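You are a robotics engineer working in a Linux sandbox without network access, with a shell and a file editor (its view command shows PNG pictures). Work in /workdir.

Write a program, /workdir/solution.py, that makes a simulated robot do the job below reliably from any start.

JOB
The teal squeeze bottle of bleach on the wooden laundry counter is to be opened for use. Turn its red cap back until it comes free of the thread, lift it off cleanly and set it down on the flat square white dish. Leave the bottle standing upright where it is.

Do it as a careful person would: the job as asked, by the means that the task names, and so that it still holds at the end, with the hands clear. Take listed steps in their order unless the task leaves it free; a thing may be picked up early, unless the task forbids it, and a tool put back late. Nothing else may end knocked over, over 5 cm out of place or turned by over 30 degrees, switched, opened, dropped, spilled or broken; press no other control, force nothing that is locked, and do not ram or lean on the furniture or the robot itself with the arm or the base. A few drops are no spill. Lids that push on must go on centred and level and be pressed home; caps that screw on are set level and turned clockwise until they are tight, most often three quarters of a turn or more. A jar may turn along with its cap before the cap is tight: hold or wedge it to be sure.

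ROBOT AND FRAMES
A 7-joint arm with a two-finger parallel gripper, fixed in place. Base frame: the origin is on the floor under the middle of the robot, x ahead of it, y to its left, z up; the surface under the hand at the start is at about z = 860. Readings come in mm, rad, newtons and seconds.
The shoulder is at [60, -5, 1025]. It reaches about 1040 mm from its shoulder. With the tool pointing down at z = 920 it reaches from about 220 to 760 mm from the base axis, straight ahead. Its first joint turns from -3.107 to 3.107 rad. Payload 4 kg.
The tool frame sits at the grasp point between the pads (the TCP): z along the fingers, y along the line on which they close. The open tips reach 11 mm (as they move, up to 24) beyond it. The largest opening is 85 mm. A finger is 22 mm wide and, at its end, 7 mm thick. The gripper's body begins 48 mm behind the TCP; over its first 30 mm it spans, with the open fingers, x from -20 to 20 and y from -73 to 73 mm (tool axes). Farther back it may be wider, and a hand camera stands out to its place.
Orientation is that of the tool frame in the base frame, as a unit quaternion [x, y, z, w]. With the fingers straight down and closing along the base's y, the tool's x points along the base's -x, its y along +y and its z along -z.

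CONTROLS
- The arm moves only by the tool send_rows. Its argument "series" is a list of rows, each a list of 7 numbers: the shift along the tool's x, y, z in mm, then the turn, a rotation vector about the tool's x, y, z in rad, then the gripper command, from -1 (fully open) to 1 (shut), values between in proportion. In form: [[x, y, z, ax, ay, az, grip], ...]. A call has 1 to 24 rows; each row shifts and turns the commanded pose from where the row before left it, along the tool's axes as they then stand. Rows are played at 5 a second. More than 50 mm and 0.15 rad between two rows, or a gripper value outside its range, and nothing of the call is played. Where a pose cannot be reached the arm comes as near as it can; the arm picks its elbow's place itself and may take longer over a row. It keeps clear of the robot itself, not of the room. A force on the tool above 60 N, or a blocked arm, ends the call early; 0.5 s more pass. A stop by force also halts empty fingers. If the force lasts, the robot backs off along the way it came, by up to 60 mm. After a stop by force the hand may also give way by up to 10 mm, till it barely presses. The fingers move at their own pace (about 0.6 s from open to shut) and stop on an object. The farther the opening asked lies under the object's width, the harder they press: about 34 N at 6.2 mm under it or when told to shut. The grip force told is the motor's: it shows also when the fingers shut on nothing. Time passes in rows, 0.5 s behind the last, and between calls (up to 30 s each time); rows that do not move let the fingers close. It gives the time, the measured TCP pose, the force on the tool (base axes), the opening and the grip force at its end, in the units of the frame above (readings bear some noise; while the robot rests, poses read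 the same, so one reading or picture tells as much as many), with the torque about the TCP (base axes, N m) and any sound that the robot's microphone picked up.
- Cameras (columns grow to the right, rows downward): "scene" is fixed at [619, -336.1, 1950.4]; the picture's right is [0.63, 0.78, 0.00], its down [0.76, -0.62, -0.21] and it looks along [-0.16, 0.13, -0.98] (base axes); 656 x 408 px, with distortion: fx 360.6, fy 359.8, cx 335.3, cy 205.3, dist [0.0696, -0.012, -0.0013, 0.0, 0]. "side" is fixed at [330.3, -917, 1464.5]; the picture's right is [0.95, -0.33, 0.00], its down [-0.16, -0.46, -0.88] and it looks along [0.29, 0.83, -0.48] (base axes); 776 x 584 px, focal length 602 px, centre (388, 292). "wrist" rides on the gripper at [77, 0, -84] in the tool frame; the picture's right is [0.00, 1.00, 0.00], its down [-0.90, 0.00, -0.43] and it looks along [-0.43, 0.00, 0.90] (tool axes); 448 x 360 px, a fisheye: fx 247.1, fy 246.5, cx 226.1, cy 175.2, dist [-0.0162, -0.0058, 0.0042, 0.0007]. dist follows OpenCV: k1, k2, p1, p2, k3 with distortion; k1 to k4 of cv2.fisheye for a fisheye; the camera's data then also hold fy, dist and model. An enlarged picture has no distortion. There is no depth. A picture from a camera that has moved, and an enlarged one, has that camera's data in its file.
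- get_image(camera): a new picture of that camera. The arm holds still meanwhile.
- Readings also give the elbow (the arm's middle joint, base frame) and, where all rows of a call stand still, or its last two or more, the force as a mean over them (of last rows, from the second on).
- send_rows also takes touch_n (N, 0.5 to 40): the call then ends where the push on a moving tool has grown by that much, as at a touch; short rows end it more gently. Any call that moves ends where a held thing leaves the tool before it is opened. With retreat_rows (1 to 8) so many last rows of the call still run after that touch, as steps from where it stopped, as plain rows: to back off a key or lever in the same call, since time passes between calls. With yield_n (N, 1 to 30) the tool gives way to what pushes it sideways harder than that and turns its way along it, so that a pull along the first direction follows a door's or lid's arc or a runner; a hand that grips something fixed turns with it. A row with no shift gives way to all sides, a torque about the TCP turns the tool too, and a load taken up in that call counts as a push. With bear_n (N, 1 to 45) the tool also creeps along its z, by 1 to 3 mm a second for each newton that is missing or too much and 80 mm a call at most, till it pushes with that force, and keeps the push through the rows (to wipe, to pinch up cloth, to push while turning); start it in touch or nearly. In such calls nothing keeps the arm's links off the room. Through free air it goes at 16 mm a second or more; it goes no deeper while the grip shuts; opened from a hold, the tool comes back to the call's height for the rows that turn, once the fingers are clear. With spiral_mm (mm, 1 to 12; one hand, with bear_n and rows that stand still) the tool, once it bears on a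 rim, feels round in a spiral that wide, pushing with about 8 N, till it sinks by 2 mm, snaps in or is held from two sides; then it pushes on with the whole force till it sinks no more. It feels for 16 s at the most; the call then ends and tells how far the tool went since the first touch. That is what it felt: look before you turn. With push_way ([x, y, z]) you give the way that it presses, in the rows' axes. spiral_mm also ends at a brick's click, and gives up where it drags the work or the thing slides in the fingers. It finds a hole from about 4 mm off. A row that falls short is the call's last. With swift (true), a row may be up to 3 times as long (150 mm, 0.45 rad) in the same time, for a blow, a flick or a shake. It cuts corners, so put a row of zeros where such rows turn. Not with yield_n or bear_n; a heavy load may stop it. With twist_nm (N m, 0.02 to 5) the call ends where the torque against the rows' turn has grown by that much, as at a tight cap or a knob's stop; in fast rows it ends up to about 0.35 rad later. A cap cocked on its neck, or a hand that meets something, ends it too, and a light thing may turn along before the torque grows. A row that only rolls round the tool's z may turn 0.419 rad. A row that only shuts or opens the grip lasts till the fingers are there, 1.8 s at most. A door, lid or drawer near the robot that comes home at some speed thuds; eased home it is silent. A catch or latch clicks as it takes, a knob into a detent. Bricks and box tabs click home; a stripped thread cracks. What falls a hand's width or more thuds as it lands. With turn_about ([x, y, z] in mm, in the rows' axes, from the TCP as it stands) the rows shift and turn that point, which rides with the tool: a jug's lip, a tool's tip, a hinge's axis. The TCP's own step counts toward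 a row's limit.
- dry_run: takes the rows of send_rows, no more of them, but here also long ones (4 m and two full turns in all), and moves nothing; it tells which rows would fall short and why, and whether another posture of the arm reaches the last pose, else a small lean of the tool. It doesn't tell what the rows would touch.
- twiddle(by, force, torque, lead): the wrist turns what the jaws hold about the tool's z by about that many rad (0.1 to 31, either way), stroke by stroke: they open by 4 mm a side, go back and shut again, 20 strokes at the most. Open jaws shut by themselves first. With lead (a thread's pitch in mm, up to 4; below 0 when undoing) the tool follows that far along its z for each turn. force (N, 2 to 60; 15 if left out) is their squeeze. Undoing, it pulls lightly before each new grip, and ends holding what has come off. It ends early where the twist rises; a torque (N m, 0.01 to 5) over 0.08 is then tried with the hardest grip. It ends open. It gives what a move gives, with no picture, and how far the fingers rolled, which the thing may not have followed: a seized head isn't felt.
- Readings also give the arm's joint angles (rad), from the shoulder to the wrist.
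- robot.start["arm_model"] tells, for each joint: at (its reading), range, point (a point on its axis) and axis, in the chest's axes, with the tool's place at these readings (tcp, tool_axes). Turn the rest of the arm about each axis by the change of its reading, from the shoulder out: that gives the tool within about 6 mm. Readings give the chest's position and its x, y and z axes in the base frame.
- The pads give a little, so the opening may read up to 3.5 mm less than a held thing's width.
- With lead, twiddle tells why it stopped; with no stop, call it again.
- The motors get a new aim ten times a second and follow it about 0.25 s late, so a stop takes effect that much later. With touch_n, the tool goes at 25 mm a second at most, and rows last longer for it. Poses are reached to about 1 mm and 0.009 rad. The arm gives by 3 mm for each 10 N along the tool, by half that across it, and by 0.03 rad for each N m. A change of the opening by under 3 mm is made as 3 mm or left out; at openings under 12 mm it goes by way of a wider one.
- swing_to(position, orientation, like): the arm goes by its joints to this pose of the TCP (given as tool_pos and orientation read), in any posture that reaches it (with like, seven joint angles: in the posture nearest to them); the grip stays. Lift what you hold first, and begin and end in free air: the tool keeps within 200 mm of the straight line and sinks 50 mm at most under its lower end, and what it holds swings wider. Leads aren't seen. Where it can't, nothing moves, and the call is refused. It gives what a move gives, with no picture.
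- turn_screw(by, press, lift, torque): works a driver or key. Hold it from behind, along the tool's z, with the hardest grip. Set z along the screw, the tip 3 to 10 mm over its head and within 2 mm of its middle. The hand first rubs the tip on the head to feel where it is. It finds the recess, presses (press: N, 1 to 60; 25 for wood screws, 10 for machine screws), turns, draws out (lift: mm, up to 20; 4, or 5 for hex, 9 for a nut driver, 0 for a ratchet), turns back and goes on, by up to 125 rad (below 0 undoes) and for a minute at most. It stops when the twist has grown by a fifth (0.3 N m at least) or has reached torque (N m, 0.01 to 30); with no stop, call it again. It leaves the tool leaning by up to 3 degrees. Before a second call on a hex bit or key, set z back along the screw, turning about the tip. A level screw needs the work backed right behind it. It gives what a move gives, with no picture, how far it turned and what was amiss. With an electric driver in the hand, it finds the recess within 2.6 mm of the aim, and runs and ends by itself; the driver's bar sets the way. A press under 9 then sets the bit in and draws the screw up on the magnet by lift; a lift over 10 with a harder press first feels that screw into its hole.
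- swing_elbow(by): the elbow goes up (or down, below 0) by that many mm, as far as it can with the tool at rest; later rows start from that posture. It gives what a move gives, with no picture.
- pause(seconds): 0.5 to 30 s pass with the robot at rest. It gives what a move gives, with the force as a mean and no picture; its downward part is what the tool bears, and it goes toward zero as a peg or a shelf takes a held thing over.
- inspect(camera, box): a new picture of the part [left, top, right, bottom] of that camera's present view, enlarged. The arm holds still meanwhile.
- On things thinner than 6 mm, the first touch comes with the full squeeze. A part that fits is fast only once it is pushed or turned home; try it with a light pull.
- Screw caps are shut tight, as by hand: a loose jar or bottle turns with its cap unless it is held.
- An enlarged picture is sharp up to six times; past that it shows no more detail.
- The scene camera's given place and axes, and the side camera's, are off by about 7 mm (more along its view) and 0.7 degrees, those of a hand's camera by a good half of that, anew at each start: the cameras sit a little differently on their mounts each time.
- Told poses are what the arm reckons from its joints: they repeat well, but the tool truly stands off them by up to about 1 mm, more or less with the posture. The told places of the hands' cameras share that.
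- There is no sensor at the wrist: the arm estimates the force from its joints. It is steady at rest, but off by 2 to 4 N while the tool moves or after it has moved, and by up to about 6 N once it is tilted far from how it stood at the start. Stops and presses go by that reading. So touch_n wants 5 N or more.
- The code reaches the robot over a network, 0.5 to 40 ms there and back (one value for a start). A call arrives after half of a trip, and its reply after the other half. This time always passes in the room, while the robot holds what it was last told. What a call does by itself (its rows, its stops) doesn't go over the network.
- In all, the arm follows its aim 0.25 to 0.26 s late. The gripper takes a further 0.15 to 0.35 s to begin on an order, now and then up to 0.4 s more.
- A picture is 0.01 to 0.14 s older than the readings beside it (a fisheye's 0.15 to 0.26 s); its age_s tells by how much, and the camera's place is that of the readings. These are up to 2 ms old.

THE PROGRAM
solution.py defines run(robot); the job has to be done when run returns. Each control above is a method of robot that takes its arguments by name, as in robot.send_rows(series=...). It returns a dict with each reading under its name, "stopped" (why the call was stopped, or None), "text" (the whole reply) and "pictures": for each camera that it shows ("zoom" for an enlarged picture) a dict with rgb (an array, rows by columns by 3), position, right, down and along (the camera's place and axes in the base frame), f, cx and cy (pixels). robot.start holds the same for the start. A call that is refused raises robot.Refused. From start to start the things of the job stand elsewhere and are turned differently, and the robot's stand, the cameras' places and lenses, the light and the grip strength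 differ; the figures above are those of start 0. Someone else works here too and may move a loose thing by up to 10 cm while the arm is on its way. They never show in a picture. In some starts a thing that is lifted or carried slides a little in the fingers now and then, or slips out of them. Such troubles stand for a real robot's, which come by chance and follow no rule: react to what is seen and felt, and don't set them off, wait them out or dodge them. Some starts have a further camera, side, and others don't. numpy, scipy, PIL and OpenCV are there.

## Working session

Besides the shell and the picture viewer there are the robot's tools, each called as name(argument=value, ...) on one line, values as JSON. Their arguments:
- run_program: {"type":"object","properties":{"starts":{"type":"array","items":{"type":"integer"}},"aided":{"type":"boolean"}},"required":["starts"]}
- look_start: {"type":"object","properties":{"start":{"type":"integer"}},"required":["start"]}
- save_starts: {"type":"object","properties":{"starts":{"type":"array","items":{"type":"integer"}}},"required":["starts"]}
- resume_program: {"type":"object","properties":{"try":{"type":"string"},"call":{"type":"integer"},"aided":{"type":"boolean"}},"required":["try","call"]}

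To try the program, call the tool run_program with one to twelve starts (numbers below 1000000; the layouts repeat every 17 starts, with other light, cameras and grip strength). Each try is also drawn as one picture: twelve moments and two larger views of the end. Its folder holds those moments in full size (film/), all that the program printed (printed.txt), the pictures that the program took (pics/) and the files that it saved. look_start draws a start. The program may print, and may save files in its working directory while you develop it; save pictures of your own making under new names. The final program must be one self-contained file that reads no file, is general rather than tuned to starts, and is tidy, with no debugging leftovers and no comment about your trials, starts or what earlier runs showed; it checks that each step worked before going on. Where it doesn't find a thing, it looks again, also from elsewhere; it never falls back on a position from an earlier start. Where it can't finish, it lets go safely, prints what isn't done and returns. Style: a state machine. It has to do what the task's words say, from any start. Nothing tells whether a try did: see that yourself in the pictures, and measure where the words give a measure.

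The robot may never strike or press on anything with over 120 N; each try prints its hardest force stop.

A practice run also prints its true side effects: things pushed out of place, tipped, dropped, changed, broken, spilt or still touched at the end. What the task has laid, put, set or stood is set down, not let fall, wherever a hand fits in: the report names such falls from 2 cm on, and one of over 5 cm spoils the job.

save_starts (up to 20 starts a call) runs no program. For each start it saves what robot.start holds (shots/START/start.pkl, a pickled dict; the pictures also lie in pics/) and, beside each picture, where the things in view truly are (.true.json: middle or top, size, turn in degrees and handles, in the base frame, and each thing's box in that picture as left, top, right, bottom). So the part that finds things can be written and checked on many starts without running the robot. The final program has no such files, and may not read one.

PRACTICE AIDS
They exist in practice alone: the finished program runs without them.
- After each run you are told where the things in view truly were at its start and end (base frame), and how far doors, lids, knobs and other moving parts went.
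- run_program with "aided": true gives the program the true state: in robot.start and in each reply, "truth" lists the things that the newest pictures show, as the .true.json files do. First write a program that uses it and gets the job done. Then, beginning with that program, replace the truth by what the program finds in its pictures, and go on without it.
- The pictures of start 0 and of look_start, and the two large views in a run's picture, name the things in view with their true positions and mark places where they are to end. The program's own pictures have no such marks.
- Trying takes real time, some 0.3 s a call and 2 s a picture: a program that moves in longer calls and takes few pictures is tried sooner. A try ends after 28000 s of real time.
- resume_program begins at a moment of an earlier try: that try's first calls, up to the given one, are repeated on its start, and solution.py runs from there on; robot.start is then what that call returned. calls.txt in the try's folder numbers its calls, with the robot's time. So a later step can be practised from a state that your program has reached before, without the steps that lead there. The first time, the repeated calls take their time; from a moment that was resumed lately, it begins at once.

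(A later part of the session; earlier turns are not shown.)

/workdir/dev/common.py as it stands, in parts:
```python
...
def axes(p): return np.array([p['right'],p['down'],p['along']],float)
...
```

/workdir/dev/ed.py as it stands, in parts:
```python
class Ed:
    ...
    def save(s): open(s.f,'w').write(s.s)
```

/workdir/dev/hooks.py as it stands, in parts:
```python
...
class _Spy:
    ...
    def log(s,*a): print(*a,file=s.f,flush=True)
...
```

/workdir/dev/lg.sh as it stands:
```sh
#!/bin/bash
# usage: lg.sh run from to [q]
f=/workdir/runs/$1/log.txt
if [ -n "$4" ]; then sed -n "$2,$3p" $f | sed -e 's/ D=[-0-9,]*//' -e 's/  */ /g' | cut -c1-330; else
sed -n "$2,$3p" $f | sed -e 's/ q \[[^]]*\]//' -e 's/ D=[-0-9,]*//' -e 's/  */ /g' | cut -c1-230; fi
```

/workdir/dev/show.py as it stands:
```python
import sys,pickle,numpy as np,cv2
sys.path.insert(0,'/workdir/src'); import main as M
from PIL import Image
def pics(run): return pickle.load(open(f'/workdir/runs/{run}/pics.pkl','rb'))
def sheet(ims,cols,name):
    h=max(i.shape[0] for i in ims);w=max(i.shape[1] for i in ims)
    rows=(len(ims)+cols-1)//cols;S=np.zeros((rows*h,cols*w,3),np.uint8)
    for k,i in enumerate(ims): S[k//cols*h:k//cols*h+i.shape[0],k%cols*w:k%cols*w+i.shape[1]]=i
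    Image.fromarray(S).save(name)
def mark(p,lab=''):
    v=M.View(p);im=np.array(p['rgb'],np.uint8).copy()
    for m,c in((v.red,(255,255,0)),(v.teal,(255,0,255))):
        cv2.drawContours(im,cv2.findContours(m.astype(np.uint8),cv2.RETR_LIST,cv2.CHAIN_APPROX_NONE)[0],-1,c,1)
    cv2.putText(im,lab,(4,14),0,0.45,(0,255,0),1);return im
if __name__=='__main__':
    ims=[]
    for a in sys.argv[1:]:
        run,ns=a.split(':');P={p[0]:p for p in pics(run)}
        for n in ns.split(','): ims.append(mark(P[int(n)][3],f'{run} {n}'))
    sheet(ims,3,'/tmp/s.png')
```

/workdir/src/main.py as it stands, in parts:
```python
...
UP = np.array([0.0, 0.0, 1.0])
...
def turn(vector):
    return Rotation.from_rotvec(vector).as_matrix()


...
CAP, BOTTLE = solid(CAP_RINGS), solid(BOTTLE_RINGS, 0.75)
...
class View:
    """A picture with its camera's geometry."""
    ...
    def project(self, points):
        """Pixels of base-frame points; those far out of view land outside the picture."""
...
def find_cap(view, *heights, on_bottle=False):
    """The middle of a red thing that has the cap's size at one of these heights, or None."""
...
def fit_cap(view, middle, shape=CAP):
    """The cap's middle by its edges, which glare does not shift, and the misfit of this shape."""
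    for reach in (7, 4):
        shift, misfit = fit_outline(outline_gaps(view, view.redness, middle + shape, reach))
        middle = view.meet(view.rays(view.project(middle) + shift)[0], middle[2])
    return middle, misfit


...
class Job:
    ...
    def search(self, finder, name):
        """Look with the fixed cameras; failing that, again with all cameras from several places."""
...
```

run_program(starts=[19,24,36,38], aided=true)

```text
start 19: the program ran to its end; ended at 291 s after 160 calls; force stops 0; side effects: none; picture: runs/033_start19/film.png
truly, at the start (base frame, mm): thick bleach bottle middle [392.0, -769.0, 991.0], turned 59.0 degrees; tablet dish middle [74.0, -543.0, 864.0], turned -19.0 degrees; spin dryer crank middle [300.0, -627.0, 1013.0], turned to 0.0 degrees (shut 0.0, open 360.0)
truly, at the end (base frame, mm): thick bleach bottle middle [392.0, -769.0, 991.0], turned 61.0 degrees; tablet dish middle [74.0, -543.0, 864.0], turned -19.0 degrees; lid middle [75.0, -544.0, 878.0], turned 20.0 degrees; spin dryer crank middle [300.0, -627.0, 1013.0], turned to 0.0 degrees (shut 0.0, open 360.0); spin dryer lid middle [163.0, -772.0, 1014.0], turned to -0.0 degrees (shut 0.0, open 95.0); spin dryer basket middle [166.0, -774.0, 932.0], turned to 0.0 degrees (shut 0.0, open 360.0)
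truly, parts that move: spin dryer crank turns from 0 (shut) to 360 (open) degrees: 0 at the start, 0 to 0 on the way, 0 at the end; spin dryer lid turns from 0 (shut) to 95 (open) degrees: -0 at the start, -0 to -0 on the way, -0 at the end; spin dryer basket turns from 0 (shut) to 360 (open) degrees: 0 at the start, 0 to 0 on the way, 0 at the end; hand spa dial turns from 0 (shut) to 120 (open) degrees: 0 at the start, 0 to 0 on the way, 0 at the end
Done: the cap lies on the dish and the bottle stands open in its place.
find_bottle measure_bottle loosen measure_bottle unscrew measure_bottle find_bottle measure_bottle pinch_cap lift_cap find_dish aim_at_dish set_down verify

start 24: the program ran to its end; ended at 145 s after 75 calls; force stops 0; side effects: none; picture: runs/033_start24/film.png
truly, at the start (base frame, mm): thick bleach bottle middle [577.0, 374.0, 991.0], turned -127.0 degrees; tablet dish middle [234.0, 300.0, 864.0], turned -86.0 degrees; hand spa dial middle [326.0, 432.0, 897.0], turned to 0.0 degrees (shut 0.0, open 120.0); bath thermometer middle [65.0, 467.0, 868.0], turned -43.0 degrees; thermometer button middle [4.0, 524.0, 878.0], slid to -0.0 (shut 0.0, open 3.0); rolled face cloth middle [64.0, 573.0, 886.0]; rolled face cloth middle [127.0, 630.0, 886.0]
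truly, at the end (base frame, mm): thick bleach bottle middle [577.0, 374.0, 991.0], turned -127.0 degrees; tablet dish middle [234.0, 300.0, 864.0], turned -86.0 degrees; lid middle [577.0, 374.0, 1112.0], turned -127.0 degrees; spin dryer crank middle [645.0, 233.0, 1013.0], turned to 0.0 degrees (shut 0.0, open 360.0); hand spa plug middle [560.0, 669.0, 1090.0], turned -48.0 degrees; hand spa middle [428.0, 456.0, 915.0], turned -48.0 degrees; hand spa dial middle [326.0, 432.0, 897.0], turned to 0.0 degrees (shut 0.0, open 120.0); hand spa cord middle [546.0, 642.0, 927.0]
truly, parts that move: hand spa dial turns from 0 (shut) to 120 (open) degrees: 0 at the start, 0 to 0 on the way, 0 at the end; thermometer button slides from 0 (shut) to 3 (open) mm: -0 at the start, -0 to -0 on the way, -0 at the end; spin dryer crank turns from 0 (shut) to 360 (open) degrees: 0 at the start, 0 to 0 on the way, 0 at the end; spin dryer lid turns from 0 (shut) to 95 (open) degrees: -0 at the start, -0 to -0 on the way, -0 at the end; spin dryer basket turns from 0 (shut) to 360 (open) degrees: 0 at the start, 0 to 0 on the way, 0 at the end
Not done: unscrewing the cap, lifting it off and setting it on the dish (the step 'find_bottle' keeps failing).
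find_bottle measure_bottle start_over find_bottle measure_bottle start_over find_bottle measure_bottle start_over find_bottle measure_bottle start_over find_bottle measure_bottle start_over find_bottle measure_bottle start_over find_bottle measure_bottle start_over find_bottle measure_bottle start_over

start 36: the program ran to its end; ended at 232 s after 113 calls; force stops 0; side effects: none; picture: runs/033_start36/film.png
truly, at the start (base frame, mm): thick bleach bottle middle [392.0, -769.0, 991.0], turned 59.0 degrees; tablet dish middle [74.0, -543.0, 864.0], turned -19.0 degrees; hand spa dial middle [463.0, -288.0, 897.0], turned to 0.0 degrees (shut 0.0, open 120.0); spin dryer crank middle [300.0, -627.0, 1013.0], turned to 0.0 degrees (shut 0.0, open 360.0); hand spa middle [499.0, -387.0, 915.0], turned -132.0 degrees
truly, at the end (base frame, mm): thick bleach bottle middle [392.0, -769.0, 991.0], turned 59.0 degrees; tablet dish middle [74.0, -543.0, 864.0], turned -19.0 degrees; lid middle [75.0, -542.0, 878.0], turned 13.0 degrees; spin dryer crank middle [300.0, -627.0, 1013.0], turned to 0.0 degrees (shut 0.0, open 360.0); spin dryer lid middle [163.0, -772.0, 1014.0], turned to -0.0 degrees (shut 0.0, open 95.0); spin dryer basket middle [166.0, -774.0, 932.0], turned to 0.0 degrees (shut 0.0, open 360.0)
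truly, parts that move: hand spa dial turns from 0 (shut) to 120 (open) degrees: 0 at the start, 0 to 0 on the way, 0 at the end; spin dryer crank turns from 0 (shut) to 360 (open) degrees: 0 at the start, 0 to 0 on the way, 0 at the end; spin dryer lid turns from 0 (shut) to 95 (open) degrees: -0 at the start, -0 to -0 on the way, -0 at the end; spin dryer basket turns from 0 (shut) to 360 (open) degrees: 0 at the start, 0 to 0 on the way, 0 at the end
Done: the cap lies on the dish and the bottle stands open in its place.
find_bottle measure_bottle loosen measure_bottle unscrew measure_bottle pinch_cap lift_cap find_dish aim_at_dish set_down verify

start 38: the program ran to its end; ended at 218 s after 105 calls; force stops 0; side effects: none; picture: runs/033_start38/film.png
truly, at the start (base frame, mm): thick bleach bottle middle [732.0, 341.0, 991.0], turned 74.0 degrees; tablet dish middle [525.0, 58.0, 864.0], turned -116.0 degrees; spin dryer crank middle [676.0, 209.0, 1013.0], turned to 0.0 degrees (shut 0.0, open 360.0); lid middle [732.0, 341.0, 1112.0], turned 74.0 degrees; hand spa dial middle [370.0, 428.0, 897.0], turned to 0.0 degrees (shut 0.0, open 120.0); hand spa middle [473.0, 446.0, 915.0], turned -52.0 degrees
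truly, at the end (base frame, mm): thick bleach bottle middle [731.0, 342.0, 991.0], turned 78.0 degrees; tablet dish middle [525.0, 58.0, 864.0], turned -116.0 degrees; spin dryer crank middle [676.0, 209.0, 1013.0], turned to 0.0 degrees (shut 0.0, open 360.0); lid middle [528.0, 56.0, 878.0], turned 41.0 degrees; spin dryer lid middle [796.0, 50.0, 1014.0], turned to -0.0 degrees (shut 0.0, open 95.0); spin dryer basket middle [799.0, 53.0, 932.0], turned to 0.0 degrees (shut 0.0, open 360.0)
truly, parts that move: spin dryer crank turns from 0 (shut) to 360 (open) degrees: 0 at the start, 0 to 0 on the way, 0 at the end; hand spa dial turns from 0 (shut) to 120 (open) degrees: 0 at the start, 0 to 0 on the way, 0 at the end; spin dryer lid turns from 0 (shut) to 95 (open) degrees: -0 at the start, -0 to -0 on the way, -0 at the end; spin dryer basket turns from 0 (shut) to 360 (open) degrees: 0 at the start, 0 to 0 on the way, 0 at the end
Done: the cap lies on the dish and the bottle stands open in its place.
find_bottle measure_bottle loosen measure_bottle unscrew measure_bottle pinch_cap lift_cap find_dish aim_at_dish set_down verify
```

```bash
cd /workdir/dev && for f in t4.py t5.py t6.py; do echo "## $f"; head -30 $f; done
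```

```text
## t4.py
from t3 import *
from scipy.optimize import minimize
I=[[FE['teal'](v.rgb) for v in d[1]] for d in D]
def rings(x): return ((0,x[0],x[1]),(120,x[0],x[1]),(x[2],x[0],x[1]),(x[3],x[0]-1.5,x[1]-1.2),(200,x[4],x[5]),(228,14,14))
def cost(x):
    sh=shape(rings(x),x[6]/50);t=0
    for d,im in list(zip(D,I))[::2]:
        A=[];b=[]
        for i in range(3):
            n,o=misfit(d[1][i],d[2][i],im[i],sh,d[3],135,200,5);A.append(np.c_[n,np.ones(len(n))]);b.append(o)
        q,r=robust(np.vstack(A),np.concatenate(b));t+=np.log1p((r/.7)**2).mean()+0.02*q[2]**2
    return t/30
x0=np.array([42.5,33.5,155,168,26.5,22,40]);print(cost(x0))
r=minimize(cost,x0,method='Nelder-Mead',options=dict(maxfev=300,initial_simplex=np.vstack([x0,x0+np.diag([1,1,4,3,2,2,4])])));print(r.x,r.fun)
P=np.array([d[4] for d in D])
for sh in (shape(BOTTLE_RINGS,.8),shape(rings(r.x),r.x[6]/50)):
  for lo,hi in((135,200),(120,210),(145,190)):
    e=np.array([(np.degrees(est(V,m,'teal',sh,lo,hi,yaws=np.radians(np.arange(0,180,2)))[0]-y)+90)%180-90 for run,V,m,y,p in D])
    print(lo,hi,e[P].std().round(1),abs(e[P]).max().round(),e[~P].std().round(1),abs(e[~P]).max().round())
## t5.py
import sys,pickle,time;sys.path.insert(0,'/workdir/src')
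from main import *
class R: start=pickle.load(open('/workdir/shots/0/start.pkl','rb'))
j=Job(R);m=j.model
for r in [280,300,350,400,450,500,520,540,560,570,580,590,600,620,650,700,800,850,900,940]:
    t=time.time();j.top=at_height(m.shoulder+r*toward(.3),CAP_TOP_Z);j.stance=PALM
    if not m.reaches(j.on_cap(0,*PALM.entry)): j.stance=KNUCKLES
    lo=j.lookout(0);p=j.on_cap(0,j.stance.lookout[0]+60,j.stance.lookout[1]);p=moved(p,(j.CLEAR_Z-p.position[2])*UP);d=m.drawn_in(p)
    try: tl=np.degrees(m.least_tilt(j.top+55*UP))
    except Exception: tl=None
    print(r,'P' if j.stance is PALM else 'K',(lo.position-j.on_cap(0).position).round(),m.reaches(lo),'swing',m.reaches(d),round(apart(p.position,d.position)),'tilt',tl,m.posture(lo).round(2),round(time.time()-t,2))
## t6.py
from show import *
from main import *
P={p[0]:p for p in pics('032_start24')}
v=View(P[105][3])
for h in (120,150,240): print(find_dish(v,np.array([234,300,867.]),h))
g=level_grid([234,300],120,1,867);Image.fromarray(v.sample(v.rgb,g).astype(np.uint8)).save('/tmp/s.png');print(v.rgb[150,225],v.rgb[60,225])
```

```bash
cd /workdir/dev && ./lg.sh 033_start24 1 30 q; echo; ./lg.sh 032_start24 1 16 q; echo; grep -n "==" ../runs/033_start19/log.txt
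```

```text
== find_bottle
1 get_image scene B=577,374,991 y-127 t0
2 swing 0 t=7.2 [ 442.6 278. 1236.6] F [-1.5 -1.4 -1.8] w=85.2/0.1 q [ 0.6 -0.3 0. 2.3 0. -0.3 -0. ] B=577,374,991 y-127 t0 L=577,374,1112 rel0 t0 
 -> find_bottle top [ 576.5 374.6 1126. ] yaw None turn 0 cam [0. 0. 0.] loose None dish None idle 0.0 B=577,374,991 y-127 t0 L=577,374,1112 rel0 t0
== measure_bottle
3 send_ 8 t=10.3 [ 541.8 275.3 1185.8] F [-2.4 0.6 -2. ] w=85.2/0.1 q [ 2.3 -0.5 2. 1.9 1.8 -0.8 -1. ] B=577,374,991 y-127 t0 L=577,374,1112 rel0 t0 
4 get_image wrist B=577,374,991 y-127 t0 L=577,374,1112 rel0 t0
5 send_ 7 t=12.6 [ 491.5 313.4 1186.6] F [-1.9 -2.5 -0.7] w=85.2/0.1 q [ 2.3 0.2 1.9 2.3 0.5 -0.6 -0.6] B=577,374,991 y-127 t0 L=577,374,1112 rel0 t0 
6 get_image wrist B=577,374,991 y-127 t0 L=577,374,1112 rel0 t0
7 send_ 7 t=16.0 [ 480.7 345. 1186.2] F [-0.7 -1.5 -1.7] w=85.2/0.0 q [ 3.1 -0.4 1.7 2.2 -1.1 -1.3 1. ] B=577,374,991 y-127 t0 L=577,374,1112 rel0 t0 
8 send_ 5 t=16.8 [ 480.6 345. 1186.1] F [-1.6 -2.9 -1. ] w=85.2/0.1 q [ 3.1 -0.5 1.6 2.2 -1.1 -1.4 1. ] B=577,374,991 y-127 t0 L=577,374,1112 rel0 t0 
== start_over
9 send_ 5 t=18.3 [ 479.9 345.3 1236.2] F [-1. -1.7 -2.7] w=85.2/0.0 q [ 2.9 -0.4 1.4 2.1 -1.2 -1.3 1.2] B=577,374,991 y-127 t0 L=577,374,1112 rel0 t0 
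 -> start_over top [ 576.5 374.6 1126. ] yaw None turn 0 cam [0. 0. 0.] loose None dish None idle 0.0 B=577,374,991 y-127 t0 L=577,374,1112 rel0 t0
== find_bottle
10 get_image scene B=577,374,991 y-127 t0 L=577,374,1112 rel0 t0
11 swing 0 t=24.9 [ 443.1 277.6 1235.4] F [-3.1 -1.3 -3.5] w=85.2/0.0 q [ 0.6 -0.3 -0. 2.3 0. -0.3 -0. ] B=577,374,991 y-127 t0 L=577,374,1112 rel0 t0 
 -> find_bottle top [ 576.6 374.7 1126. ] yaw None turn 0 cam [0. 0. 0.] loose None dish None idle 0.0 B=577,374,991 y-127 t0 L=577,374,1112 rel0 t0
== measure_bottle
12 send_ 8 t=27.9 [ 541.2 276.2 1186.8] F [-1.6 1.2 -1. ] w=85.2/0.0 q [ 2.3 -0.5 2. 1.9 1.8 -0.8 -1. ] B=577,374,991 y-127 t0 L=577,374,1112 rel0 t0 
13 get_image wrist B=577,374,991 y-127 t0 L=577,374,1112 rel0 t0
14 send_ 8 t=30.3 [ 491.4 313.4 1186.6] F [-1. -0.8 -1.1] w=85.2/0.0 q [ 2.3 0.2 1.9 2.3 0.5 -0.6 -0.6] B=577,374,991 y-127 t0 L=577,374,1112 rel0 t0 
15 get_image wrist B=577,374,991 y-127 t0 L=577,374,1112 rel0 t0
16 send_ 7 t=33.7 [ 480.1 345.4 1186.6] F [ 0.3 -3.7 -2.4] w=85.2/0.1 q [ 3.1 -0.4 1.7 2.2 -1.1 -1.3 1. ] B=577,374,991 y-127 t0 L=577,374,1112 rel0 t0 
17 send_ 5 t=34.4 [ 480.6 345.1 1187. ] F [-0.7 -2.5 -1.2] w=85.2/0.0 q [ 3.1 -0.5 1.6 2.2 -1.1 -1.4 1. ] B=577,374,991 y-127 t0 L=577,374,1112 rel0 t0 
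== start_over
18 send_ 5 t=35.9 [ 480.8 345. 1236. ] F [-0.3 -2.4 -1.6] w=85.2/0.0 q [ 2.9 -0.4 1.5 2.1 -1.2 -1.3 1.2] B=577,374,991 y-127 t0 L=577,374,1112 rel0 t0 
 -> start_over top [ 576.6 374.7 1126. ] yaw None turn 0 cam [0. 0. 0.] loose None dish None idle 0.0 B=577,374,991 y-127 t0 L=577,374,1112 rel0 t0
== find_bottle
19 get_image scene B=577,374,991 y-127 t0 L=577,374,1112 rel0 t0

== find_bottle
1 get_image scene B=577,374,991 y-127 t0
2 swing 0 t=7.2 [ 442.9 277.7 1236.8] F [-1.8 -1.3 -1.6] w=85.2/0.1 q [ 0.6 -0.3 -0. 2.3 0. -0.3 -0. ] B=577,374,991 y-127 t0 L=577,374,1112 rel0 t0 
 -> find_bottle top [ 576.5 374.6 1126. ] yaw None turn 0 cam [0. 0. 0.] loose None dish None idle 0.0 B=577,374,991 y-127 t0 L=577,374,1112 rel0 t0
== measure_bottle
3 send_ 8 t=10.3 [ 541.4 275.5 1185.1] F [-2.1 0.6 -1.9] w=85.2/0.1 q [ 0.7 0.4 1. 1.9 1.3 -1.6 -1. ] B=577,374,991 y-127 t0 L=577,374,1112 rel0 t0 
4 send_ 3 t=11.4 [ 541.3 275.7 1186.6] F [-0.7 0.1 -1.1] w=85.2/0.0 q [ 0.7 0.4 1.1 1.9 1.4 -1.6 -1. ] B=577,374,991 y-127 t0 L=577,374,1112 rel0 t0 
5 get_image wrist B=577,374,991 y-127 t0 L=577,374,1112 rel0 t0
6 send_ 8 t=14.3 [ 490.8 312.9 1187. ] F [-1.5 0.8 -1.7] w=85.2/0.0 q [ 1.6 -0.1 0.9 2.3 -0. -0.6 0.1] B=577,374,991 y-127 t0 L=577,374,1112 rel0 t0 
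7 get_image wrist B=577,374,991 y-127 t0 L=577,374,1112 rel0 t0
8 send_ 7 t=16.9 [ 471.6 372.8 1185.8] F [-1.9 -3.3 -1.4] w=85.2/0.1 q [ 1.7 0.3 0.6 1.9 -1.6 -1. 0.9] B=577,374,991 y-127 t0 L=577,374,1112 rel0 t0 
9 send_ 3 t=18.0 [ 471.4 371.1 1186.7] F [-1.5 -2.7 -2.2] w=85.2/0.0 q [ 1.7 0.3 0.6 1.9 -1.6 -1. 0.9] B=577,374,991 y-127 t0 L=577,374,1112 rel0 t0 
10 get_image wrist B=577,374,991 y-127 t0 L=577,374,1112 rel0 t0
 -> measure_bottle top [ 577. 373.4 1126. ] yaw 54 turn 0 cam [-1.5 4.6 -0.9] loose None dish None idle 0.0 B=577,374,991 y-127 t0 L=577,374,1112 rel0 t0
== loosen
11 send_ 7 t=20.9 [ 557. 358.3 1148.9] F [-2.4 -0.9 -2.2] w=85.2/0.0 q [ 0.9 0.2 0.3 2.2 0.1 -0.7 -0.1] B=577,374,991 y-127 t0 L=577,374,1112 rel0 t0 

1:== find_bottle
5:== measure_bottle
19:== loosen
39:== measure_bottle
66:== unscrew
106:== measure_bottle
133:== find_bottle
138:== measure_bottle
147:== pinch_cap
159:== lift_cap
163:== find_dish
166:== aim_at_dish
171:== set_down
181:== verify
```

```bash
cd /workdir/dev && cat > qs.py <<'E'
import glob,re,sys,numpy as np
for f in sorted(sum([glob.glob(f'/workdir/runs/{a}*/log.txt') for a in sys.argv[1:]],[])):
    st=None;M={};B=None
    for l in open(f):
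        if l.startswith('== '): st=l.split()[1]
        m=re.search(r' q \[([^\]]*)\]',l)
        b=re.search(r'top \[([^\]]*)\]',l)
        if b and B is None: B=np.array(b[1].split(),float)
        if m: M.setdefault(st,[]).append(np.array(m[1].split(),float))
    if not M or B is None: continue
    print(f.split('/')[-2],'L',int(f.split('/')[-2].split('start')[1])%17,'r=%.0f'%np.hypot(B[0]-60,B[1]),' '.join(f"{k[:6]}:{abs(np.array(v))[:,0].max():.1f}/{abs(np.array(v))[:,2].max():.1f}/{abs(np.array(v))[:,4].max():.1f}" for k,v in M.items() if k in('measure_bottle','loosen','unscrew','aim_at_dish','set_down','verify')))
E
python qs.py 02 03; ./lg.sh 033_start19 66 146
```

```text
028_start0 L 0 r=762 measur:1.2/0.4/1.6 loosen:1.0/1.2/1.3 unscre:0.5/1.3/1.1 aim_at:0.5/0.6/0.1 set_do:0.1/0.5/0.9 verify:0.5/0.6/0.1
028_start5 L 5 r=476 measur:0.2/0.5/0.2 loosen:0.2/0.3/0.1 unscre:0.4/0.6/0.3 aim_at:0.5/0.3/0.1 set_do:0.4/0.6/0.3 verify:0.5/0.3/0.1
029_start10 L 10 r=466 measur:1.8/2.1/0.7 loosen:1.7/2.1/0.6 unscre:1.8/2.5/0.8 aim_at:1.6/2.5/0.2 set_do:1.6/2.5/0.1
029_start11 L 11 r=474 measur:0.4/1.1/0.6 loosen:0.3/1.0/0.5 unscre:0.4/1.4/0.8 aim_at:0.1/1.2/0.2 set_do:0.2/1.5/0.9 verify:0.2/1.1/0.2
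029_start12 L 12 r=746 measur:0.9/0.8/1.8 loosen:1.0/1.1/1.2 unscre:1.3/1.3/1.1 aim_at:0.0/0.3/0.1 set_do:0.4/0.3/1.1 verify:0.0/0.2/0.0
029_start13 L 13 r=675 measur:2.2/1.9/2.4 loosen:2.0/2.0/2.7
029_start14 L 14 r=510 measur:0.5/0.9/0.5 loosen:0.4/0.9/0.5 unscre:0.5/1.3/0.7 aim_at:0.3/0.8/0.2 set_do:0.5/1.3/0.9 verify:0.3/0.8/0.3
029_start2 L 2 r=841 measur:1.8/2.0/2.5 loosen:1.7/2.0/2.6 unscre:1.7/2.2/2.7 aim_at:1.2/1.9/0.8 set_do:1.5/2.4/1.6 verify:1.2/1.9/0.8
029_start4 L 4 r=764 measur:1.4/0.7/1.7 loosen:1.3/1.2/1.2 unscre:1.3/1.3/1.1 aim_at:0.1/0.3/0.1 set_do:0.4/0.3/1.2 verify:0.0/0.2/0.1
029_start6 L 6 r=490 measur:0.3/0.5/0.3
030_start1 L 1 r=698 measur:1.2/0.9/1.4 loosen:0.4/1.3/1.0 unscre:0.9/1.2/1.1 aim_at:0.4/0.0/0.0 set_do:0.8/0.1/0.8 verify:0.4/0.0/0.0
030_start10 L 10 r=466 measur:1.1/0.2/0.1 loosen:1.0/0.1/0.1 unscre:1.2/0.5/0.2 aim_at:0.3/1.5/0.2 set_do:0.9/1.0/0.5 verify:0.4/1.4/0.2
030_start15 L 15 r=499 measur:0.7/0.2/0.1 loosen:0.6/0.2/0.1 unscre:0.8/0.5/0.3 aim_at:0.2/0.0/0.0 set_do:0.5/0.5/0.3 verify:0.3/0.0/0.0
030_start16 L 16 r=390 measur:0.7/0.1/0.0 loosen:0.6/0.1/0.0 unscre:0.7/0.4/0.1 aim_at:0.1/0.1/0.0 set_do:0.1/0.4/0.2 verify:0.1/0.1/0.0
030_start23 L 6 r=494 measur:0.4/0.2/0.1 loosen:0.4/0.1/0.1 unscre:0.6/0.5/0.3 aim_at:0.4/0.3/0.0 set_do:0.6/0.2/0.1 verify:0.4/0.3/0.0
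030_start3 L 3 r=825 measur:1.4/2.0/1.7 loosen:1.1/1.4/1.7 unscre:1.0/1.2/1.3 aim_at:0.2/0.0/0.0 set_do:0.9/0.4/1.1 verify:0.2/0.0/0.0
030_start30 L 13 r=672 measur:0.8/0.9/1.7 loosen:0.7/1.2/1.0 unscre:0.6/1.4/1.0 aim_at:0.5/0.0/0.0 set_do:0.4/0.2/0.8 verify:0.6/0.0/0.0
030_start7 L 7 r=629 measur:2.2/1.9/1.8 loosen:1.3/0.6/1.1 unscre:1.3/1.2/1.0 aim_at:0.9/0.2/0.0 set_do:0.7/0.1/0.6 verify:0.8/0.2/0.0
030_start8 L 8 r=742 measur:1.7/1.0/1.8 loosen:1.5/1.2/1.1 unscre:0.8/1.3/1.1 aim_at:0.4/0.1/0.0 set_do:0.7/0.2/1.1 verify:0.4/0.1/0.0
030_start9 L 9 r=746 measur:1.3/0.4/1.6 loosen:1.0/0.7/1.2 unscre:1.5/1.3/1.1 aim_at:0.2/0.2/0.0 set_do:0.6/0.2/1.0 verify:0.2/0.2/0.0
031_start17 L 0 r=768 measur:1.0/1.7/1.7 loosen:0.7/1.2/1.2 unscre:0.5/1.3/1.1 aim_at:0.8/0.3/0.6 set_do:0.5/0.2/0.8
031_start18 L 1 r=705 measur:1.6/1.7/1.5 loosen:0.4/1.3/0.9 unscre:1.6/1.3/1.1 aim_at:0.8/0.1/0.4 set_do:0.8/0.2/0.5
031_start19 L 2 r=836 measur:1.8/1.9/1.8 loosen:1.3/1.3/1.3 unscre:1.3/1.2/1.3
031_start20 L 3 r=835 measur:1.4/2.0/1.8 loosen:1.1/1.4/1.7 unscre:1.1/1.2/1.3 aim_at:0.8/0.2/0.7 set_do:0.8/0.3/0.9
031_start21 L 4 r=745 measur:1.7/1.7/1.8 loosen:1.3/1.2/1.1 unscre:1.3/1.3/1.1 aim_at:0.6/0.2/0.6 set_do:0.7/0.2/0.7
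031_start22 L 5 r=486 measur:0.4/0.2/0.1 loosen:0.3/0.1/0.1 unscre:0.5/0.4/0.2 aim_at:0.6/0.2/0.0 set_do:0.5/0.4/0.2 verify:0.6/0.4/0.1
031_start24 L 7 r=638 measur:2.2/1.8/2.0 loosen:1.6/1.6/1.1 unscre:1.8/1.4/1.1
031_start25 L 8 r=744 measur:1.8/1.0/1.8 loosen:1.5/1.2/1.1 unscre:1.5/1.3/1.1 aim_at:0.6/0.2/0.6 set_do:0.7/0.4/0.8
031_start27 L 10 r=456 measur:1.1/0.3/0.1 loosen:1.0/0.1/0.0 unscre:1.2/0.5/0.2 aim_at:0.2/1.4/0.1 set_do:0.9/1.0/0.5 verify:0.6/1.4/0.1
031_start28 L 11 r=459 measur:0.8/0.3/0.2 loosen:0.7/0.2/0.1 unscre:0.9/0.5/0.2 aim_at:0.7/0.3/0.0 set_do:0.7/0.4/0.2 verify:0.8/0.5/0.1
032_start19 L 2 r=836 measur:1.8/1.9/1.7 loosen:1.3/1.3/1.3 unscre:1.3/1.3/1.2
032_start24 L 7 r=638 measur:2.2/1.3/1.6 loosen:1.7/1.1/1.0 unscre:1.9/1.5/1.1 aim_at:0.8/0.5/0.3 set_do:0.7/0.3/0.3
032_start34 L 0 r=752 measur:0.9/1.7/1.8 loosen:0.7/1.2/1.2 unscre:0.5/1.4/1.1 aim_at:0.8/0.2/0.0 set_do:0.5/0.1/1.0 verify:0.8/0.2/0.6
032_start35 L 1 r=705 measur:1.1/1.7/1.6 loosen:0.4/1.3/1.0 unscre:0.8/1.3/1.1 aim_at:0.4/0.1/0.0 set_do:0.8/0.1/0.6 verify:0.7/0.0/0.4
032_start37 L 3 r=834 measur:1.4/1.9/1.7 loosen:1.1/1.4/1.5 unscre:1.2/1.3/1.3 aim_at:0.2/0.0/0.0 set_do:0.9/0.3/1.0 verify:0.7/0.2/0.7
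033_start19 L 2 r=836 measur:1.8/1.9/1.7 loosen:1.4/1.3/1.4 unscre:1.1/1.4/0.8 aim_at:1.5/0.1/0.1 set_do:0.9/0.3/1.2 verify:1.5/0.2/0.8
033_start24 L 7 r=638 measur:3.1/2.0/1.8
033_start36 L 2 r=835 measur:1.8/1.9/1.7 loosen:1.4/1.3/1.3 unscre:1.1/1.4/0.7 aim_at:1.5/0.1/0.1 set_do:0.9/0.3/1.1 verify:1.5/0.3/0.8
033_start38 L 4 r=754 measur:1.7/1.8/1.6 loosen:1.0/0.7/1.2 unscre:1.4/1.3/0.8 aim_at:0.2/0.1/0.0 set_do:0.7/0.2/0.9 verify:0.5/0.1/0.6
== unscrew
58 send_ 8 t=99.4 [ 375.1 -738.9 1154.9] F [1.2 0.1 0.7] w=84.6/0.1 B=392,-769,991 y60 t0 L=392,-769,1113 rel75 t0 
59 get_image wrist B=392,-769,991 y60 t0 L=392,-769,1113 rel75 t0
60 send_ 3 t=101.3 [ 375.2 -738.9 1154.9] F [1.3 0.2 0.7] w=14.0/0.1 B=392,-769,991 y60 t0 L=392,-769,1113 rel75 t0 
61 send_ 10 t=103.8 [ 388.6 -770.5 1144.8] F [0.7 1. 0.9] w=14.0/0.1 B=392,-769,991 y60 t0 L=392,-769,1113 rel75 t0 
62 send_ 10 t=105.7 [ 388.5 -770.4 1141.5] F [-0.4 -0.6 3. ] w=14.0/0.0 B=392,-769,991 y60 t0 L=392,-769,1113 rel75 t0 stopped in row 7: the force on the tool changed by as much as was asked; the commanded pose now lies on the row
63 send_ 3 t=106.8 [ 389.4 -770.3 1145.6] F [0.2 0.4 1.5] w=14.0/0.0 B=392,-769,991 y60 t0 L=392,-769,1113 rel75 t0 
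64 send_ 5 t=108.3 [ 389.9 -770.7 1145.1] F [1. 1.2 0.8] w=14.0/0.1 B=392,-769,991 y60 t0 L=392,-769,1113 rel75 t0 
65 send_ 6 t=110.0 [ 390.7 -769.8 1141.7] F [ 1.1 0.6 22.9] w=14.0/0.0 B=392,-769,991 y60 t0 L=392,-769,1113 rel75 t0 
66 send_ 14 t=113.3 [ 389.6 -771.7 1141.2] F [ 2.7 -2.3 20.9] w=14.0/0.1 B=392,-769,992 y61 t0 L=392,-769,1114 rel120 t0 
67 send_ 5 t=115.0 [ 388. -771.4 1144.9] F [ 0.8 -1. 0. ] w=14.0/0.1 B=392,-769,991 y61 t0 L=392,-769,1114 rel120 t0 
68 send_ 8 t=117.3 [ 390.2 -769.3 1145.2] F [1.3 1. 0.5] w=14.0/0.0 B=392,-769,991 y61 t0 L=392,-769,1114 rel120 t0 
69 send_ 6 t=119.0 [ 391.5 -769.5 1142.3] F [ 1.1 0.7 23.5] w=14.0/0.1 B=392,-769,991 y61 t0 L=392,-769,1114 rel120 t0 
70 send_ 14 t=122.3 [ 389.5 -770.9 1141.7] F [ 1.5 -1.7 22. ] w=14.0/0.1 B=392,-769,992 y61 t0 L=392,-769,1114 rel166 t0 
71 send_ 5 t=123.8 [ 388. -771.2 1144.9] F [-0.4 -1.3 0.3] w=14.0/0.1 B=392,-769,991 y61 t0 L=392,-769,1114 rel166 t0 
72 send_ 8 t=125.9 [ 390.6 -769.7 1146.3] F [-0.4 -0.1 1.2] w=14.0/0.1 B=392,-769,991 y61 t0 L=392,-769,1114 rel166 t0 
73 send_ 6 t=127.6 [ 390.7 -769.6 1142.9] F [ 0.8 -0.3 22.4] w=14.0/0.2 B=392,-769,991 y61 t0 L=392,-769,1114 rel166 t0 
74 send_ 14 t=130.9 [ 388.7 -771. 1142.2] F [ 1.9 -2.3 22.4] w=14.0/0.4 B=392,-769,992 y61 t0 L=392,-768,1115 rel213 t0 
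75 send_ 5 t=132.4 [ 388.2 -770.6 1145.8] F [ 0.8 -0.6 0.3] w=14.0/0.2 B=392,-769,991 y61 t0 L=392,-769,1115 rel213 t0 
76 send_ 8 t=134.7 [ 391.3 -769.5 1145.5] F [0.8 0.2 0.9] w=14.0/0.1 B=392,-769,991 y61 t0 L=392,-769,1115 rel213 t0 
77 send_ 6 t=136.4 [ 391.3 -769.5 1143.4] F [ 1. 0.3 24. ] w=14.0/0.0 B=392,-769,991 y61 t0 L=392,-769,1115 rel213 t0 
78 send_ 14 t=139.8 [ 390.1 -770.5 1143. ] F [ 0.8 -2.1 22. ] w=14.0/0.0 B=392,-769,992 y61 t0 L=392,-769,1115 rel259 t0 
79 send_ 5 t=141.2 [ 387.6 -770.8 1146. ] F [ 0.5 0.7 -0.3] w=14.0/0.0 B=392,-769,991 y61 t0 L=392,-769,1115 rel259 t0 
80 send_ 8 t=143.5 [ 391.3 -768.7 1146.6] F [-0.1 0.9 0.6] w=14.0/0.1 B=392,-769,991 y61 t0 L=392,-769,1115 rel259 t0 
81 send_ 6 t=145.2 [ 391.2 -768.6 1144. ] F [ 1.5 0.5 22.8] w=14.0/0.1 B=392,-769,991 y61 t0 L=392,-769,1115 rel258 t0 
82 send_ 14 t=148.6 [ 389.3 -770.1 1142.9] F [ 0.9 -1.5 22.2] w=14.0/0.2 B=392,-769,991 y61 t0 L=392,-768,1115 rel305 t0 
83 send_ 5 t=150.1 [ 387.8 -770.4 1146.6] F [ 0.5 -0.1 0.8] w=14.0/0.1 B=392,-769,991 y61 t0 L=393,-769,1115 rel302 t0 
84 send_ 8 t=152.2 [ 390.9 -769. 1147.6] F [-0.3 1.5 0.9] w=14.0/0.0 B=392,-769,991 y61 t0 L=393,-769,1115 rel302 t0 
85 send_ 6 t=153.9 [ 391.6 -768.9 1143.9] F [ 0.9 -0.1 23.2] w=14.0/0.2 B=392,-769,991 y61 t0 L=393,-768,1115 rel302 t0 
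86 send_ 14 t=157.2 [ 389.8 -770.4 1142.8] F [ 1.7 -2.5 21.1] w=14.0/0.0 B=392,-769,992 y61 t0 L=392,-768,1115 rel348 t0 
87 send_ 5 t=158.7 [ 388.2 -770.5 1146.4] F [ 0.9 -1.2 0.5] w=14.0/0.1 B=392,-769,991 y61 t0 L=393,-769,1115 rel347 t0 
88 send_ 8 t=160.8 [ 390.9 -768.6 1146.9] F [-0.1 0.3 1.1] w=14.0/0.1 B=392,-769,991 y61 t0 L=393,-769,1115 rel346 t0 
89 send_ 6 t=162.5 [ 391.4 -768.6 1143.9] F [ 0.9 -0.1 23.8] w=14.0/0.2 B=392,-769,991 y61 t0 L=393,-769,1115 rel346 t0 
90 send_ 14 t=165.8 [ 389.3 -770. 1142.9] F [ 1.3 -1.8 21.6] w=14.0/0.1 B=392,-769,991 y61 t0 L=392,-768,1115 rel32 t0 
91 send_ 5 t=167.3 [ 388.1 -769.9 1146.4] F [-1. 0. 0.9] w=14.0/0.0 B=392,-769,991 y61 t0 L=392,-768,1115 rel32 t0 
92 send_ 3 t=168.4 [ 388.6 -769.9 1147.9] F [-0.2 -0.4 0.6] w=14.0/0.0 B=392,-769,991 y61 t0 L=392,-768,1115 rel32 t0 
93 send_ 5 t=170.0 [ 388. -770.7 1146.4] F [-0.4 -0.1 1.9] w=14.0/0.1 B=392,-769,991 y61 t0 L=392,-768,1115 rel32 t0 
94 send_ 12 t=172.9 [ 357.3 -692.9 1203.5] F [ 0.9 -0.8 0.9] w=14.0/0.2 B=392,-769,991 y61 t0 L=392,-768,1115 rel32 t0 
95 send_ 3 t=174.0 [ 355.7 -692.5 1203.1] F [ 1.3 -0.3 1. ] w=14.0/0.0 B=392,-769,991 y61 t0 L=392,-768,1115 rel32 t0 
 -> unscrew top [ 390.5 -774.5 1131.2] yaw 58 turn 4 cam [-3.9 3.3 -2.6] loose None dish None idle 0.9 B=392,-769,991 y61 t0 L=392,-768,1115 rel32 t0
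== measure_bottle
96 send_ 3 t=175.9 [ 355.7 -692.5 1203.2] F [ 1.3 -0.3 1. ] w=85.0/0.2 B=392,-769,991 y61 t0 L=392,-768,1115 rel32 t0 
97 send_ 8 t=178.0 [ 316.1 -726.1 1202.9] F [ 0.1 -1.3 1.1] w=85.0/0.0 B=392,-769,991 y61 t0 L=392,-768,1115 rel32 t0 
98 get_image wrist B=392,-769,991 y61 t0 L=392,-768,1115 rel32 t0
99 send_ 8 t=180.1 [ 355.3 -692.6 1203. ] F [-0.9 -0.6 2. ] w=85.0/0.2 B=392,-769,991 y61 t0 L=392,-768,1115 rel32 t0 
100 get_image wrist B=392,-769,991 y61 t0 L=392,-768,1115 rel32 t0
101 send_ 7 t=182.2 [ 407.9 -687.1 1203.7] F [1.2 1.5 0.7] w=85.0/0.0 B=392,-769,991 y61 t0 L=392,-768,1115 rel32 t0 
102 get_image wrist B=392,-769,991 y61 t0 L=392,-768,1115 rel32 t0
103 send_ 12 t=185.4 [ 316.1 -725.8 1202.6] F [ 0.8 -0.3 1.3] w=85.0/0.1 B=392,-769,991 y61 t0 L=392,-768,1115 rel32 t0 
104 get_image wrist B=392,-769,991 y61 t0 L=392,-768,1115 rel32 t0
105 send_ 7 t=187.4 [ 355. -691.7 1202.5] F [-0.1 0.2 0.3] w=85.0/0.1 B=392,-769,991 y61 t0 L=392,-768,1115 rel32 t0 
106 get_image wrist B=392,-769,991 y61 t0 L=392,-768,1115 rel32 t0
107 send_ 8 t=189.6 [ 408.6 -686.8 1202.8] F [1.3 1.4 1.5] w=85.0/0.0 B=392,-769,991 y61 t0 L=392,-768,1115 rel32 t0 
108 get_image wrist B=392,-769,991 y61 t0 L=392,-768,1115 rel32 t0
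109 send_ 13 t=193.0 [ 315.3 -724.9 1203.3] F [-0.1 -0.5 1.3] w=85.0/0.1 B=392,-769,991 y61 t0 L=392,-768,1115 rel32 t0 
110 get_image wrist B=392,-769,991 y61 t0 L=392,-768,1115 rel32 t0
111 send_ 7 t=195.0 [ 356.1 -692.5 1203.3] F [-0.7 0.1 1.3] w=85.0/0.0 B=392,-769,991 y61 t0 L=392,-768,1115 rel32 t0 
112 get_image wrist B=392,-769,991 y61 t0 L=392,-768,1115 rel32 t0
113 send_ 8 t=197.2 [ 408.1 -686.1 1202.6] F [0.3 1.6 1. ] w=85.0/0.1 B=392,-769,991 y61 t0 L=392,-768,1115 rel32 t0 
114 get_image wrist B=392,-769,991 y61 t0 L=392,-768,1115 rel32 t0
115 send_ 13 t=200.6 [ 315.7 -725.9 1202.3] F [ 0.7 -0.4 0.4] w=85.0/0.1 B=392,-769,991 y61 t0 L=392,-768,1115 rel32 t0 
116 get_image wrist B=392,-769,991 y61 t0 L=392,-768,1115 rel32 t0
117 send_ 7 t=202.6 [ 355.3 -691.1 1202.5] F [-0.7 0.3 0.6] w=85.0/0.1 B=392,-769,991 y61 t0 L=392,-768,1115 rel32 t0 
118 get_image wrist B=392,-769,991 y61 t0 L=392,-768,1115 rel32 t0
119 send_ 8 t=204.9 [ 408. -686.7 1203.3] F [1.2 2.8 1.2] w=85.0/0.1 B=392,-769,991 y61 t0 L=392,-768,1115 rel32 t0 
120 get_image wrist B=392,-769,991 y61 t0 L=392,-768,1115 rel32 t0
 -> measure_bottle top [ 390.6 -773.7 1131.2] yaw 58 turn 4 cam [-3.9 3.3 -2.6] loose None dish None idle 0.9 B=392,-769,991 y61 t0 L=392,-768,1115 rel32 t0
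== find_bottle
121 get_image scene B=392,-769,991 y61 t0 L=392,-768,1115 rel32 t0
122 send_ 6 t=206.7 [ 376.2 -624.8 1236.1] F [1.3 0.5 0.1] w=85.0/0.0 B=392,-769,991 y61 t0 L=392,-768,1115 rel32 t0 
123 swing 0 t=211.8 [ 333.8 -630.5 1235.9] F [-0.4 -0.5 1.5] w=85.0/0.1 B=392,-769,991 y61 t0 L=392,-768,1115 rel32 t0 
 -> find_bottle top [ 393.2 -767.2 1131.2] yaw 58 turn 4 cam [-3.9 3.3 -2.6] loose None dish None idle 0.9 B=392,-769,991 y61 t0 L=392,-768,1115 rel32 t0
== measure_bottle
124 send_ 7 t=214.2 [ 317.6 -720. 1202.8] F [-0.2 -0.1 0.4] w=85.0/0.1 B=392,-769,991 y61 t0 L=392,-768,1115 rel32 t0 
125 get_image wrist B=392,-769,991 y61 t0 L=392,-768,1115 rel32 t0
126 send_ 8 t=216.5 [ 358. -685.2 1203.4] F [-0.3 -0.6 1.1] w=85.0/0.1 B=392,-769,991 y61 t0 L=392,-768,1115 rel32 t0 
127 get_image wrist B=392,-769,991 y61 t0 L=392,-768,1115 rel32 t0
128 send_ 8 t=219.2 [ 410.1 -680.5 1201.7] F [1.4 1.8 1. ] w=85.0/0.1 B=392,-769,991 y61 t0 L=392,-768,1115 rel32 t0 
129 send_ 3 t=220.3 [ 409.8 -679.7 1203. ] F [2.1 1. 1.3] w=85.0/0.0 B=392,-769,991 y61 t0 L=392,-768,1115 rel32 t0 
130 get_image wrist B=392,-769,991 y61 t0 L=392,-768,1115 rel32 t0
 -> measure_bottle top [ 390.3 -770. 1131.2] yaw 58 turn 4 cam [-5.1 0.5 -3.6] loose None dish None idle 0.9 B=392,-769,991 y61 t0 L=392,-768,1115 rel32 t0
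```

```bash
cd /workdir/dev && cat show.py; cat > t7.py <<'E'
from show import *
from main import *
np.set_printoptions(precision=1,suppress=True,linewidth=200)
ims=[]
for n,st,cam,pic,T in pics(sys.argv[1]):
    if st!='measure_bottle' or cam!='wrist': continue
    v=View(pic);L=np.array(T['lid']['centre'])
    m=find_cap(v,L[2],on_bottle=True);f,mis=fit_cap(v,m)
    h=np.arctan2(v.axes[2,1],v.axes[2,0]);R=turn(-h*UP)
    print(n,'blob',R@(m-L),'fit',R@(f-L),round(mis,2),'px',v.project(f)[0]-v.project(L)[0],pic.get('age_s'))
    if len(ims)<6:
        c=v.project(f)[0].astype(int);im=cv2.resize(np.array(pic['rgb'],np.uint8)[c[1]-40:c[1]+40,c[0]-40:c[0]+40],None,fx=4,fy=4,interpolation=cv2.INTER_CUBIC)
        cv2.polylines(im,[cv2.convexHull(((v.project(f+CAP)-c+40+.5)*4).astype(np.int32))],True,(255,255,0));ims.append(im)
Image.fromarray(np.vstack([np.hstack(ims[:3]),np.hstack(ims[3:6])])).save('/tmp/s.png')
E
python t7.py 033_start19; grep -A7 "== unscrew" ../runs/033_start3[68]/log.txt | grep stopped | cut -c1-120;  grep -- "-> \(loosen\|unscrew\)" ../runs/033_start*/log.txt | cut -c1-100
```

```text
import sys,pickle,numpy as np,cv2
sys.path.insert(0,'/workdir/src'); import main as M
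from PIL import Image
def pics(run): return pickle.load(open(f'/workdir/runs/{run}/pics.pkl','rb'))
def sheet(ims,cols,name):
    h=max(i.shape[0] for i in ims);w=max(i.shape[1] for i in ims)
    rows=(len(ims)+cols-1)//cols;S=np.zeros((rows*h,cols*w,3),np.uint8)
    for k,i in enumerate(ims): S[k//cols*h:k//cols*h+i.shape[0],k%cols*w:k%cols*w+i.shape[1]]=i
    Image.fromarray(S).save(name)
def mark(p,lab=''):
    v=M.View(p);im=np.array(p['rgb'],np.uint8).copy()
    for m,c in((v.red,(255,255,0)),(v.teal,(255,0,255))):
        cv2.drawContours(im,cv2.findContours(m.astype(np.uint8),cv2.RETR_LIST,cv2.CHAIN_APPROX_NONE)[0],-1,c,1)
    cv2.putText(im,lab,(4,14),0,0.45,(0,255,0),1);return im
if __name__=='__main__':
    ims=[]
    for a in sys.argv[1:]:
        run,ns=a.split(':');P={p[0]:p for p in pics(run)}
        for n in ns.split(','): ims.append(mark(P[int(n)][3],f'{run} {n}'))
    sheet(ims,3,'/tmp/s.png')
4 blob [ 7.9 -1.4  0. ] fit [ 8.4 -1.6  0. ] 0.09 px [ 1.4 -5.8] 0.167
6 blob [11.  -2.7  0. ] fit [11.3 -2.6  0. ] 0.09 px [ 2.4 -7.5] 0.182
8 blob [12.7  2.8  0. ] fit [13.   2.9  0. ] 0.1 px [-2.9 -8.6] 0.179
10 blob [ 8.5 -1.5  0. ] fit [ 8.8 -1.6  0. ] 0.09 px [ 1.9 -6.3] 0.159
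12 blob [11.  -1.6  0. ] fit [11.3 -1.5  0. ] 0.09 px [ 1.7 -8.2] 0.17
14 blob [11.9  2.3  0. ] fit [12.2  2.5  0. ] 0.09 px [-2.8 -8.8] 0.161
35 blob [11.6 -1.5  0. ] fit [12.  -1.3  0. ] 0.1 px [ 1.5 -8.2] 0.169
37 blob [13.5 -2.1  0. ] fit [13.9 -2.1  0. ] 0.11 px [ 2.1 -9.6] 0.155
39 blob [14.2  3.7  0. ] fit [14.6  3.9  0. ] 0.11 px [ -4.  -10.1] 0.172
41 blob [12.  -1.7  0. ] fit [12.3 -1.6  0. ] 0.11 px [ 1.7 -8.5] 0.181
43 blob [14.4 -2.3  0. ] fit [14.8 -2.2  0. ] 0.1 px [  2.3 -10.3] 0.181
45 blob [13.9  2.7  0. ] fit [14.2  2.9  0. ] 0.11 px [-3.  -9.9] 0.157
47 blob [11.3 -1.6  0. ] fit [11.7 -1.6  0. ] 0.09 px [ 1.7 -8.1] 0.163
49 blob [14.9 -2.4  0. ] fit [15.  -2.3  0. ] 0.12 px [  2.4 -10.4] 0.159
51 blob [13.6  3.4  0. ] fit [13.9  3.6  0. ] 0.12 px [-3.8 -9.7] 0.17
53 blob [10.7 -2.   0. ] fit [11.1 -1.9  0. ] 0.09 px [ 2.1 -7.6] 0.182
55 blob [14.  -1.8  0. ] fit [14.2 -1.9  0. ] 0.11 px [ 2.  -9.8] 0.165
57 blob [14.4  2.9  0. ] fit [14.7  3.1  0. ] 0.1 px [ -3.2 -10.2] 0.165
98 blob [13.1 -1.3  0. ] fit [13.5 -1.1  0. ] 0.09 px [ 1.3 -9.3] 0.183
100 blob [15.6 -2.2  0. ] fit [15.9 -2.3  0. ] 0.11 px [  2.4 -11. ] 0.163
102 blob [14.9  3.   0. ] fit [15.   3.1  0. ] 0.12 px [ -3.3 -10.5] 0.176
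104 blob [12.6 -1.4  0. ] fit [13.  -1.4  0. ] 0.08 px [ 1.5 -8.9] 0.171
106 blob [14.8 -2.7  0. ] fit [14.9 -2.6  0. ] 0.1 px [  2.7 -10.4] 0.174
108 blob [14.9  3.1  0. ] fit [15.1  3.4  0. ] 0.1 px [ -3.5 -10.6] 0.184
110 blob [12.6 -2.   0. ] fit [12.9 -1.9  0. ] 0.08 px [ 2.1 -8.9] 0.186
112 blob [14.6 -2.7  0. ] fit [14.9 -2.8  0. ] 0.1 px [  2.9 -10.4] 0.176
114 blob [14.9  2.9  0. ] fit [15.   3.2  0. ] 0.12 px [ -3.3 -10.5] 0.186
116 blob [11.8 -1.9  0. ] fit [12.1 -1.8  0. ] 0.08 px [ 2.  -8.3] 0.181
118 blob [15.1 -2.5  0. ] fit [15.3 -2.6  0. ] 0.09 px [  2.6 -10.7] 0.158
120 blob [14.9  3.   0. ] fit [15.1  3.2  0. ] 0.11 px [ -3.3 -10.6] 0.165
125 blob [11.2 -2.2  0. ] fit [11.6 -2.2  0. ] 0.08 px [ 2. -8.] 0.162
127 blob [13.6 -3.1  0. ] fit [13.9 -3.   0. ] 0.08 px [ 2.8 -9.4] 0.186
130 blob [14. -1.  0.] fit [14.2 -0.9  0. ] 0.1 px [ 0.8 -9.5] 0.169
../runs/033_start36/log.txt-45 send_ 10 t=84.2 [ 390.5 -764.4 1138.1] F [ 3.6 -1.9 -0.1] w=13.7/0.0 q [-0.7  0.9  0.8  1
../runs/033_start38/log.txt-38 send_ 10 t=76.2 [ 726.4  340.2 1137.6] F [4.  0.8 5.1] w=14.1/0.1 q [ 0.6  0.6  0.1  1.8 
../runs/033_start19/log.txt:   -> loosen top [ 390.4 -773.6 1128.8] yaw 54 turn 0 cam [-4.2  3.2 -2.
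../runs/033_start19/log.txt:   -> unscrew top [ 390.5 -774.5 1131.2] yaw 58 turn 4 cam [-3.9  3.3 -2
../runs/033_start36/log.txt:   -> loosen top [ 391.8 -768.5 1127.2] yaw 58 turn 0 cam [-1.3  5.7 -0.
../runs/033_start36/log.txt:   -> unscrew top [ 392.4 -768.7 1128.4] yaw 56 turn -2 cam [-0.6  5.3 -
../runs/033_start38/log.txt:   -> loosen top [ 731.3  341.1 1126.5] yaw 72 turn 0 cam [-0.3 -1.1 -0.
../runs/033_start38/log.txt:   -> unscrew top [ 730.8  341.6 1127.9] yaw 76 turn 4 cam [ 0.7 -1.5  0
```

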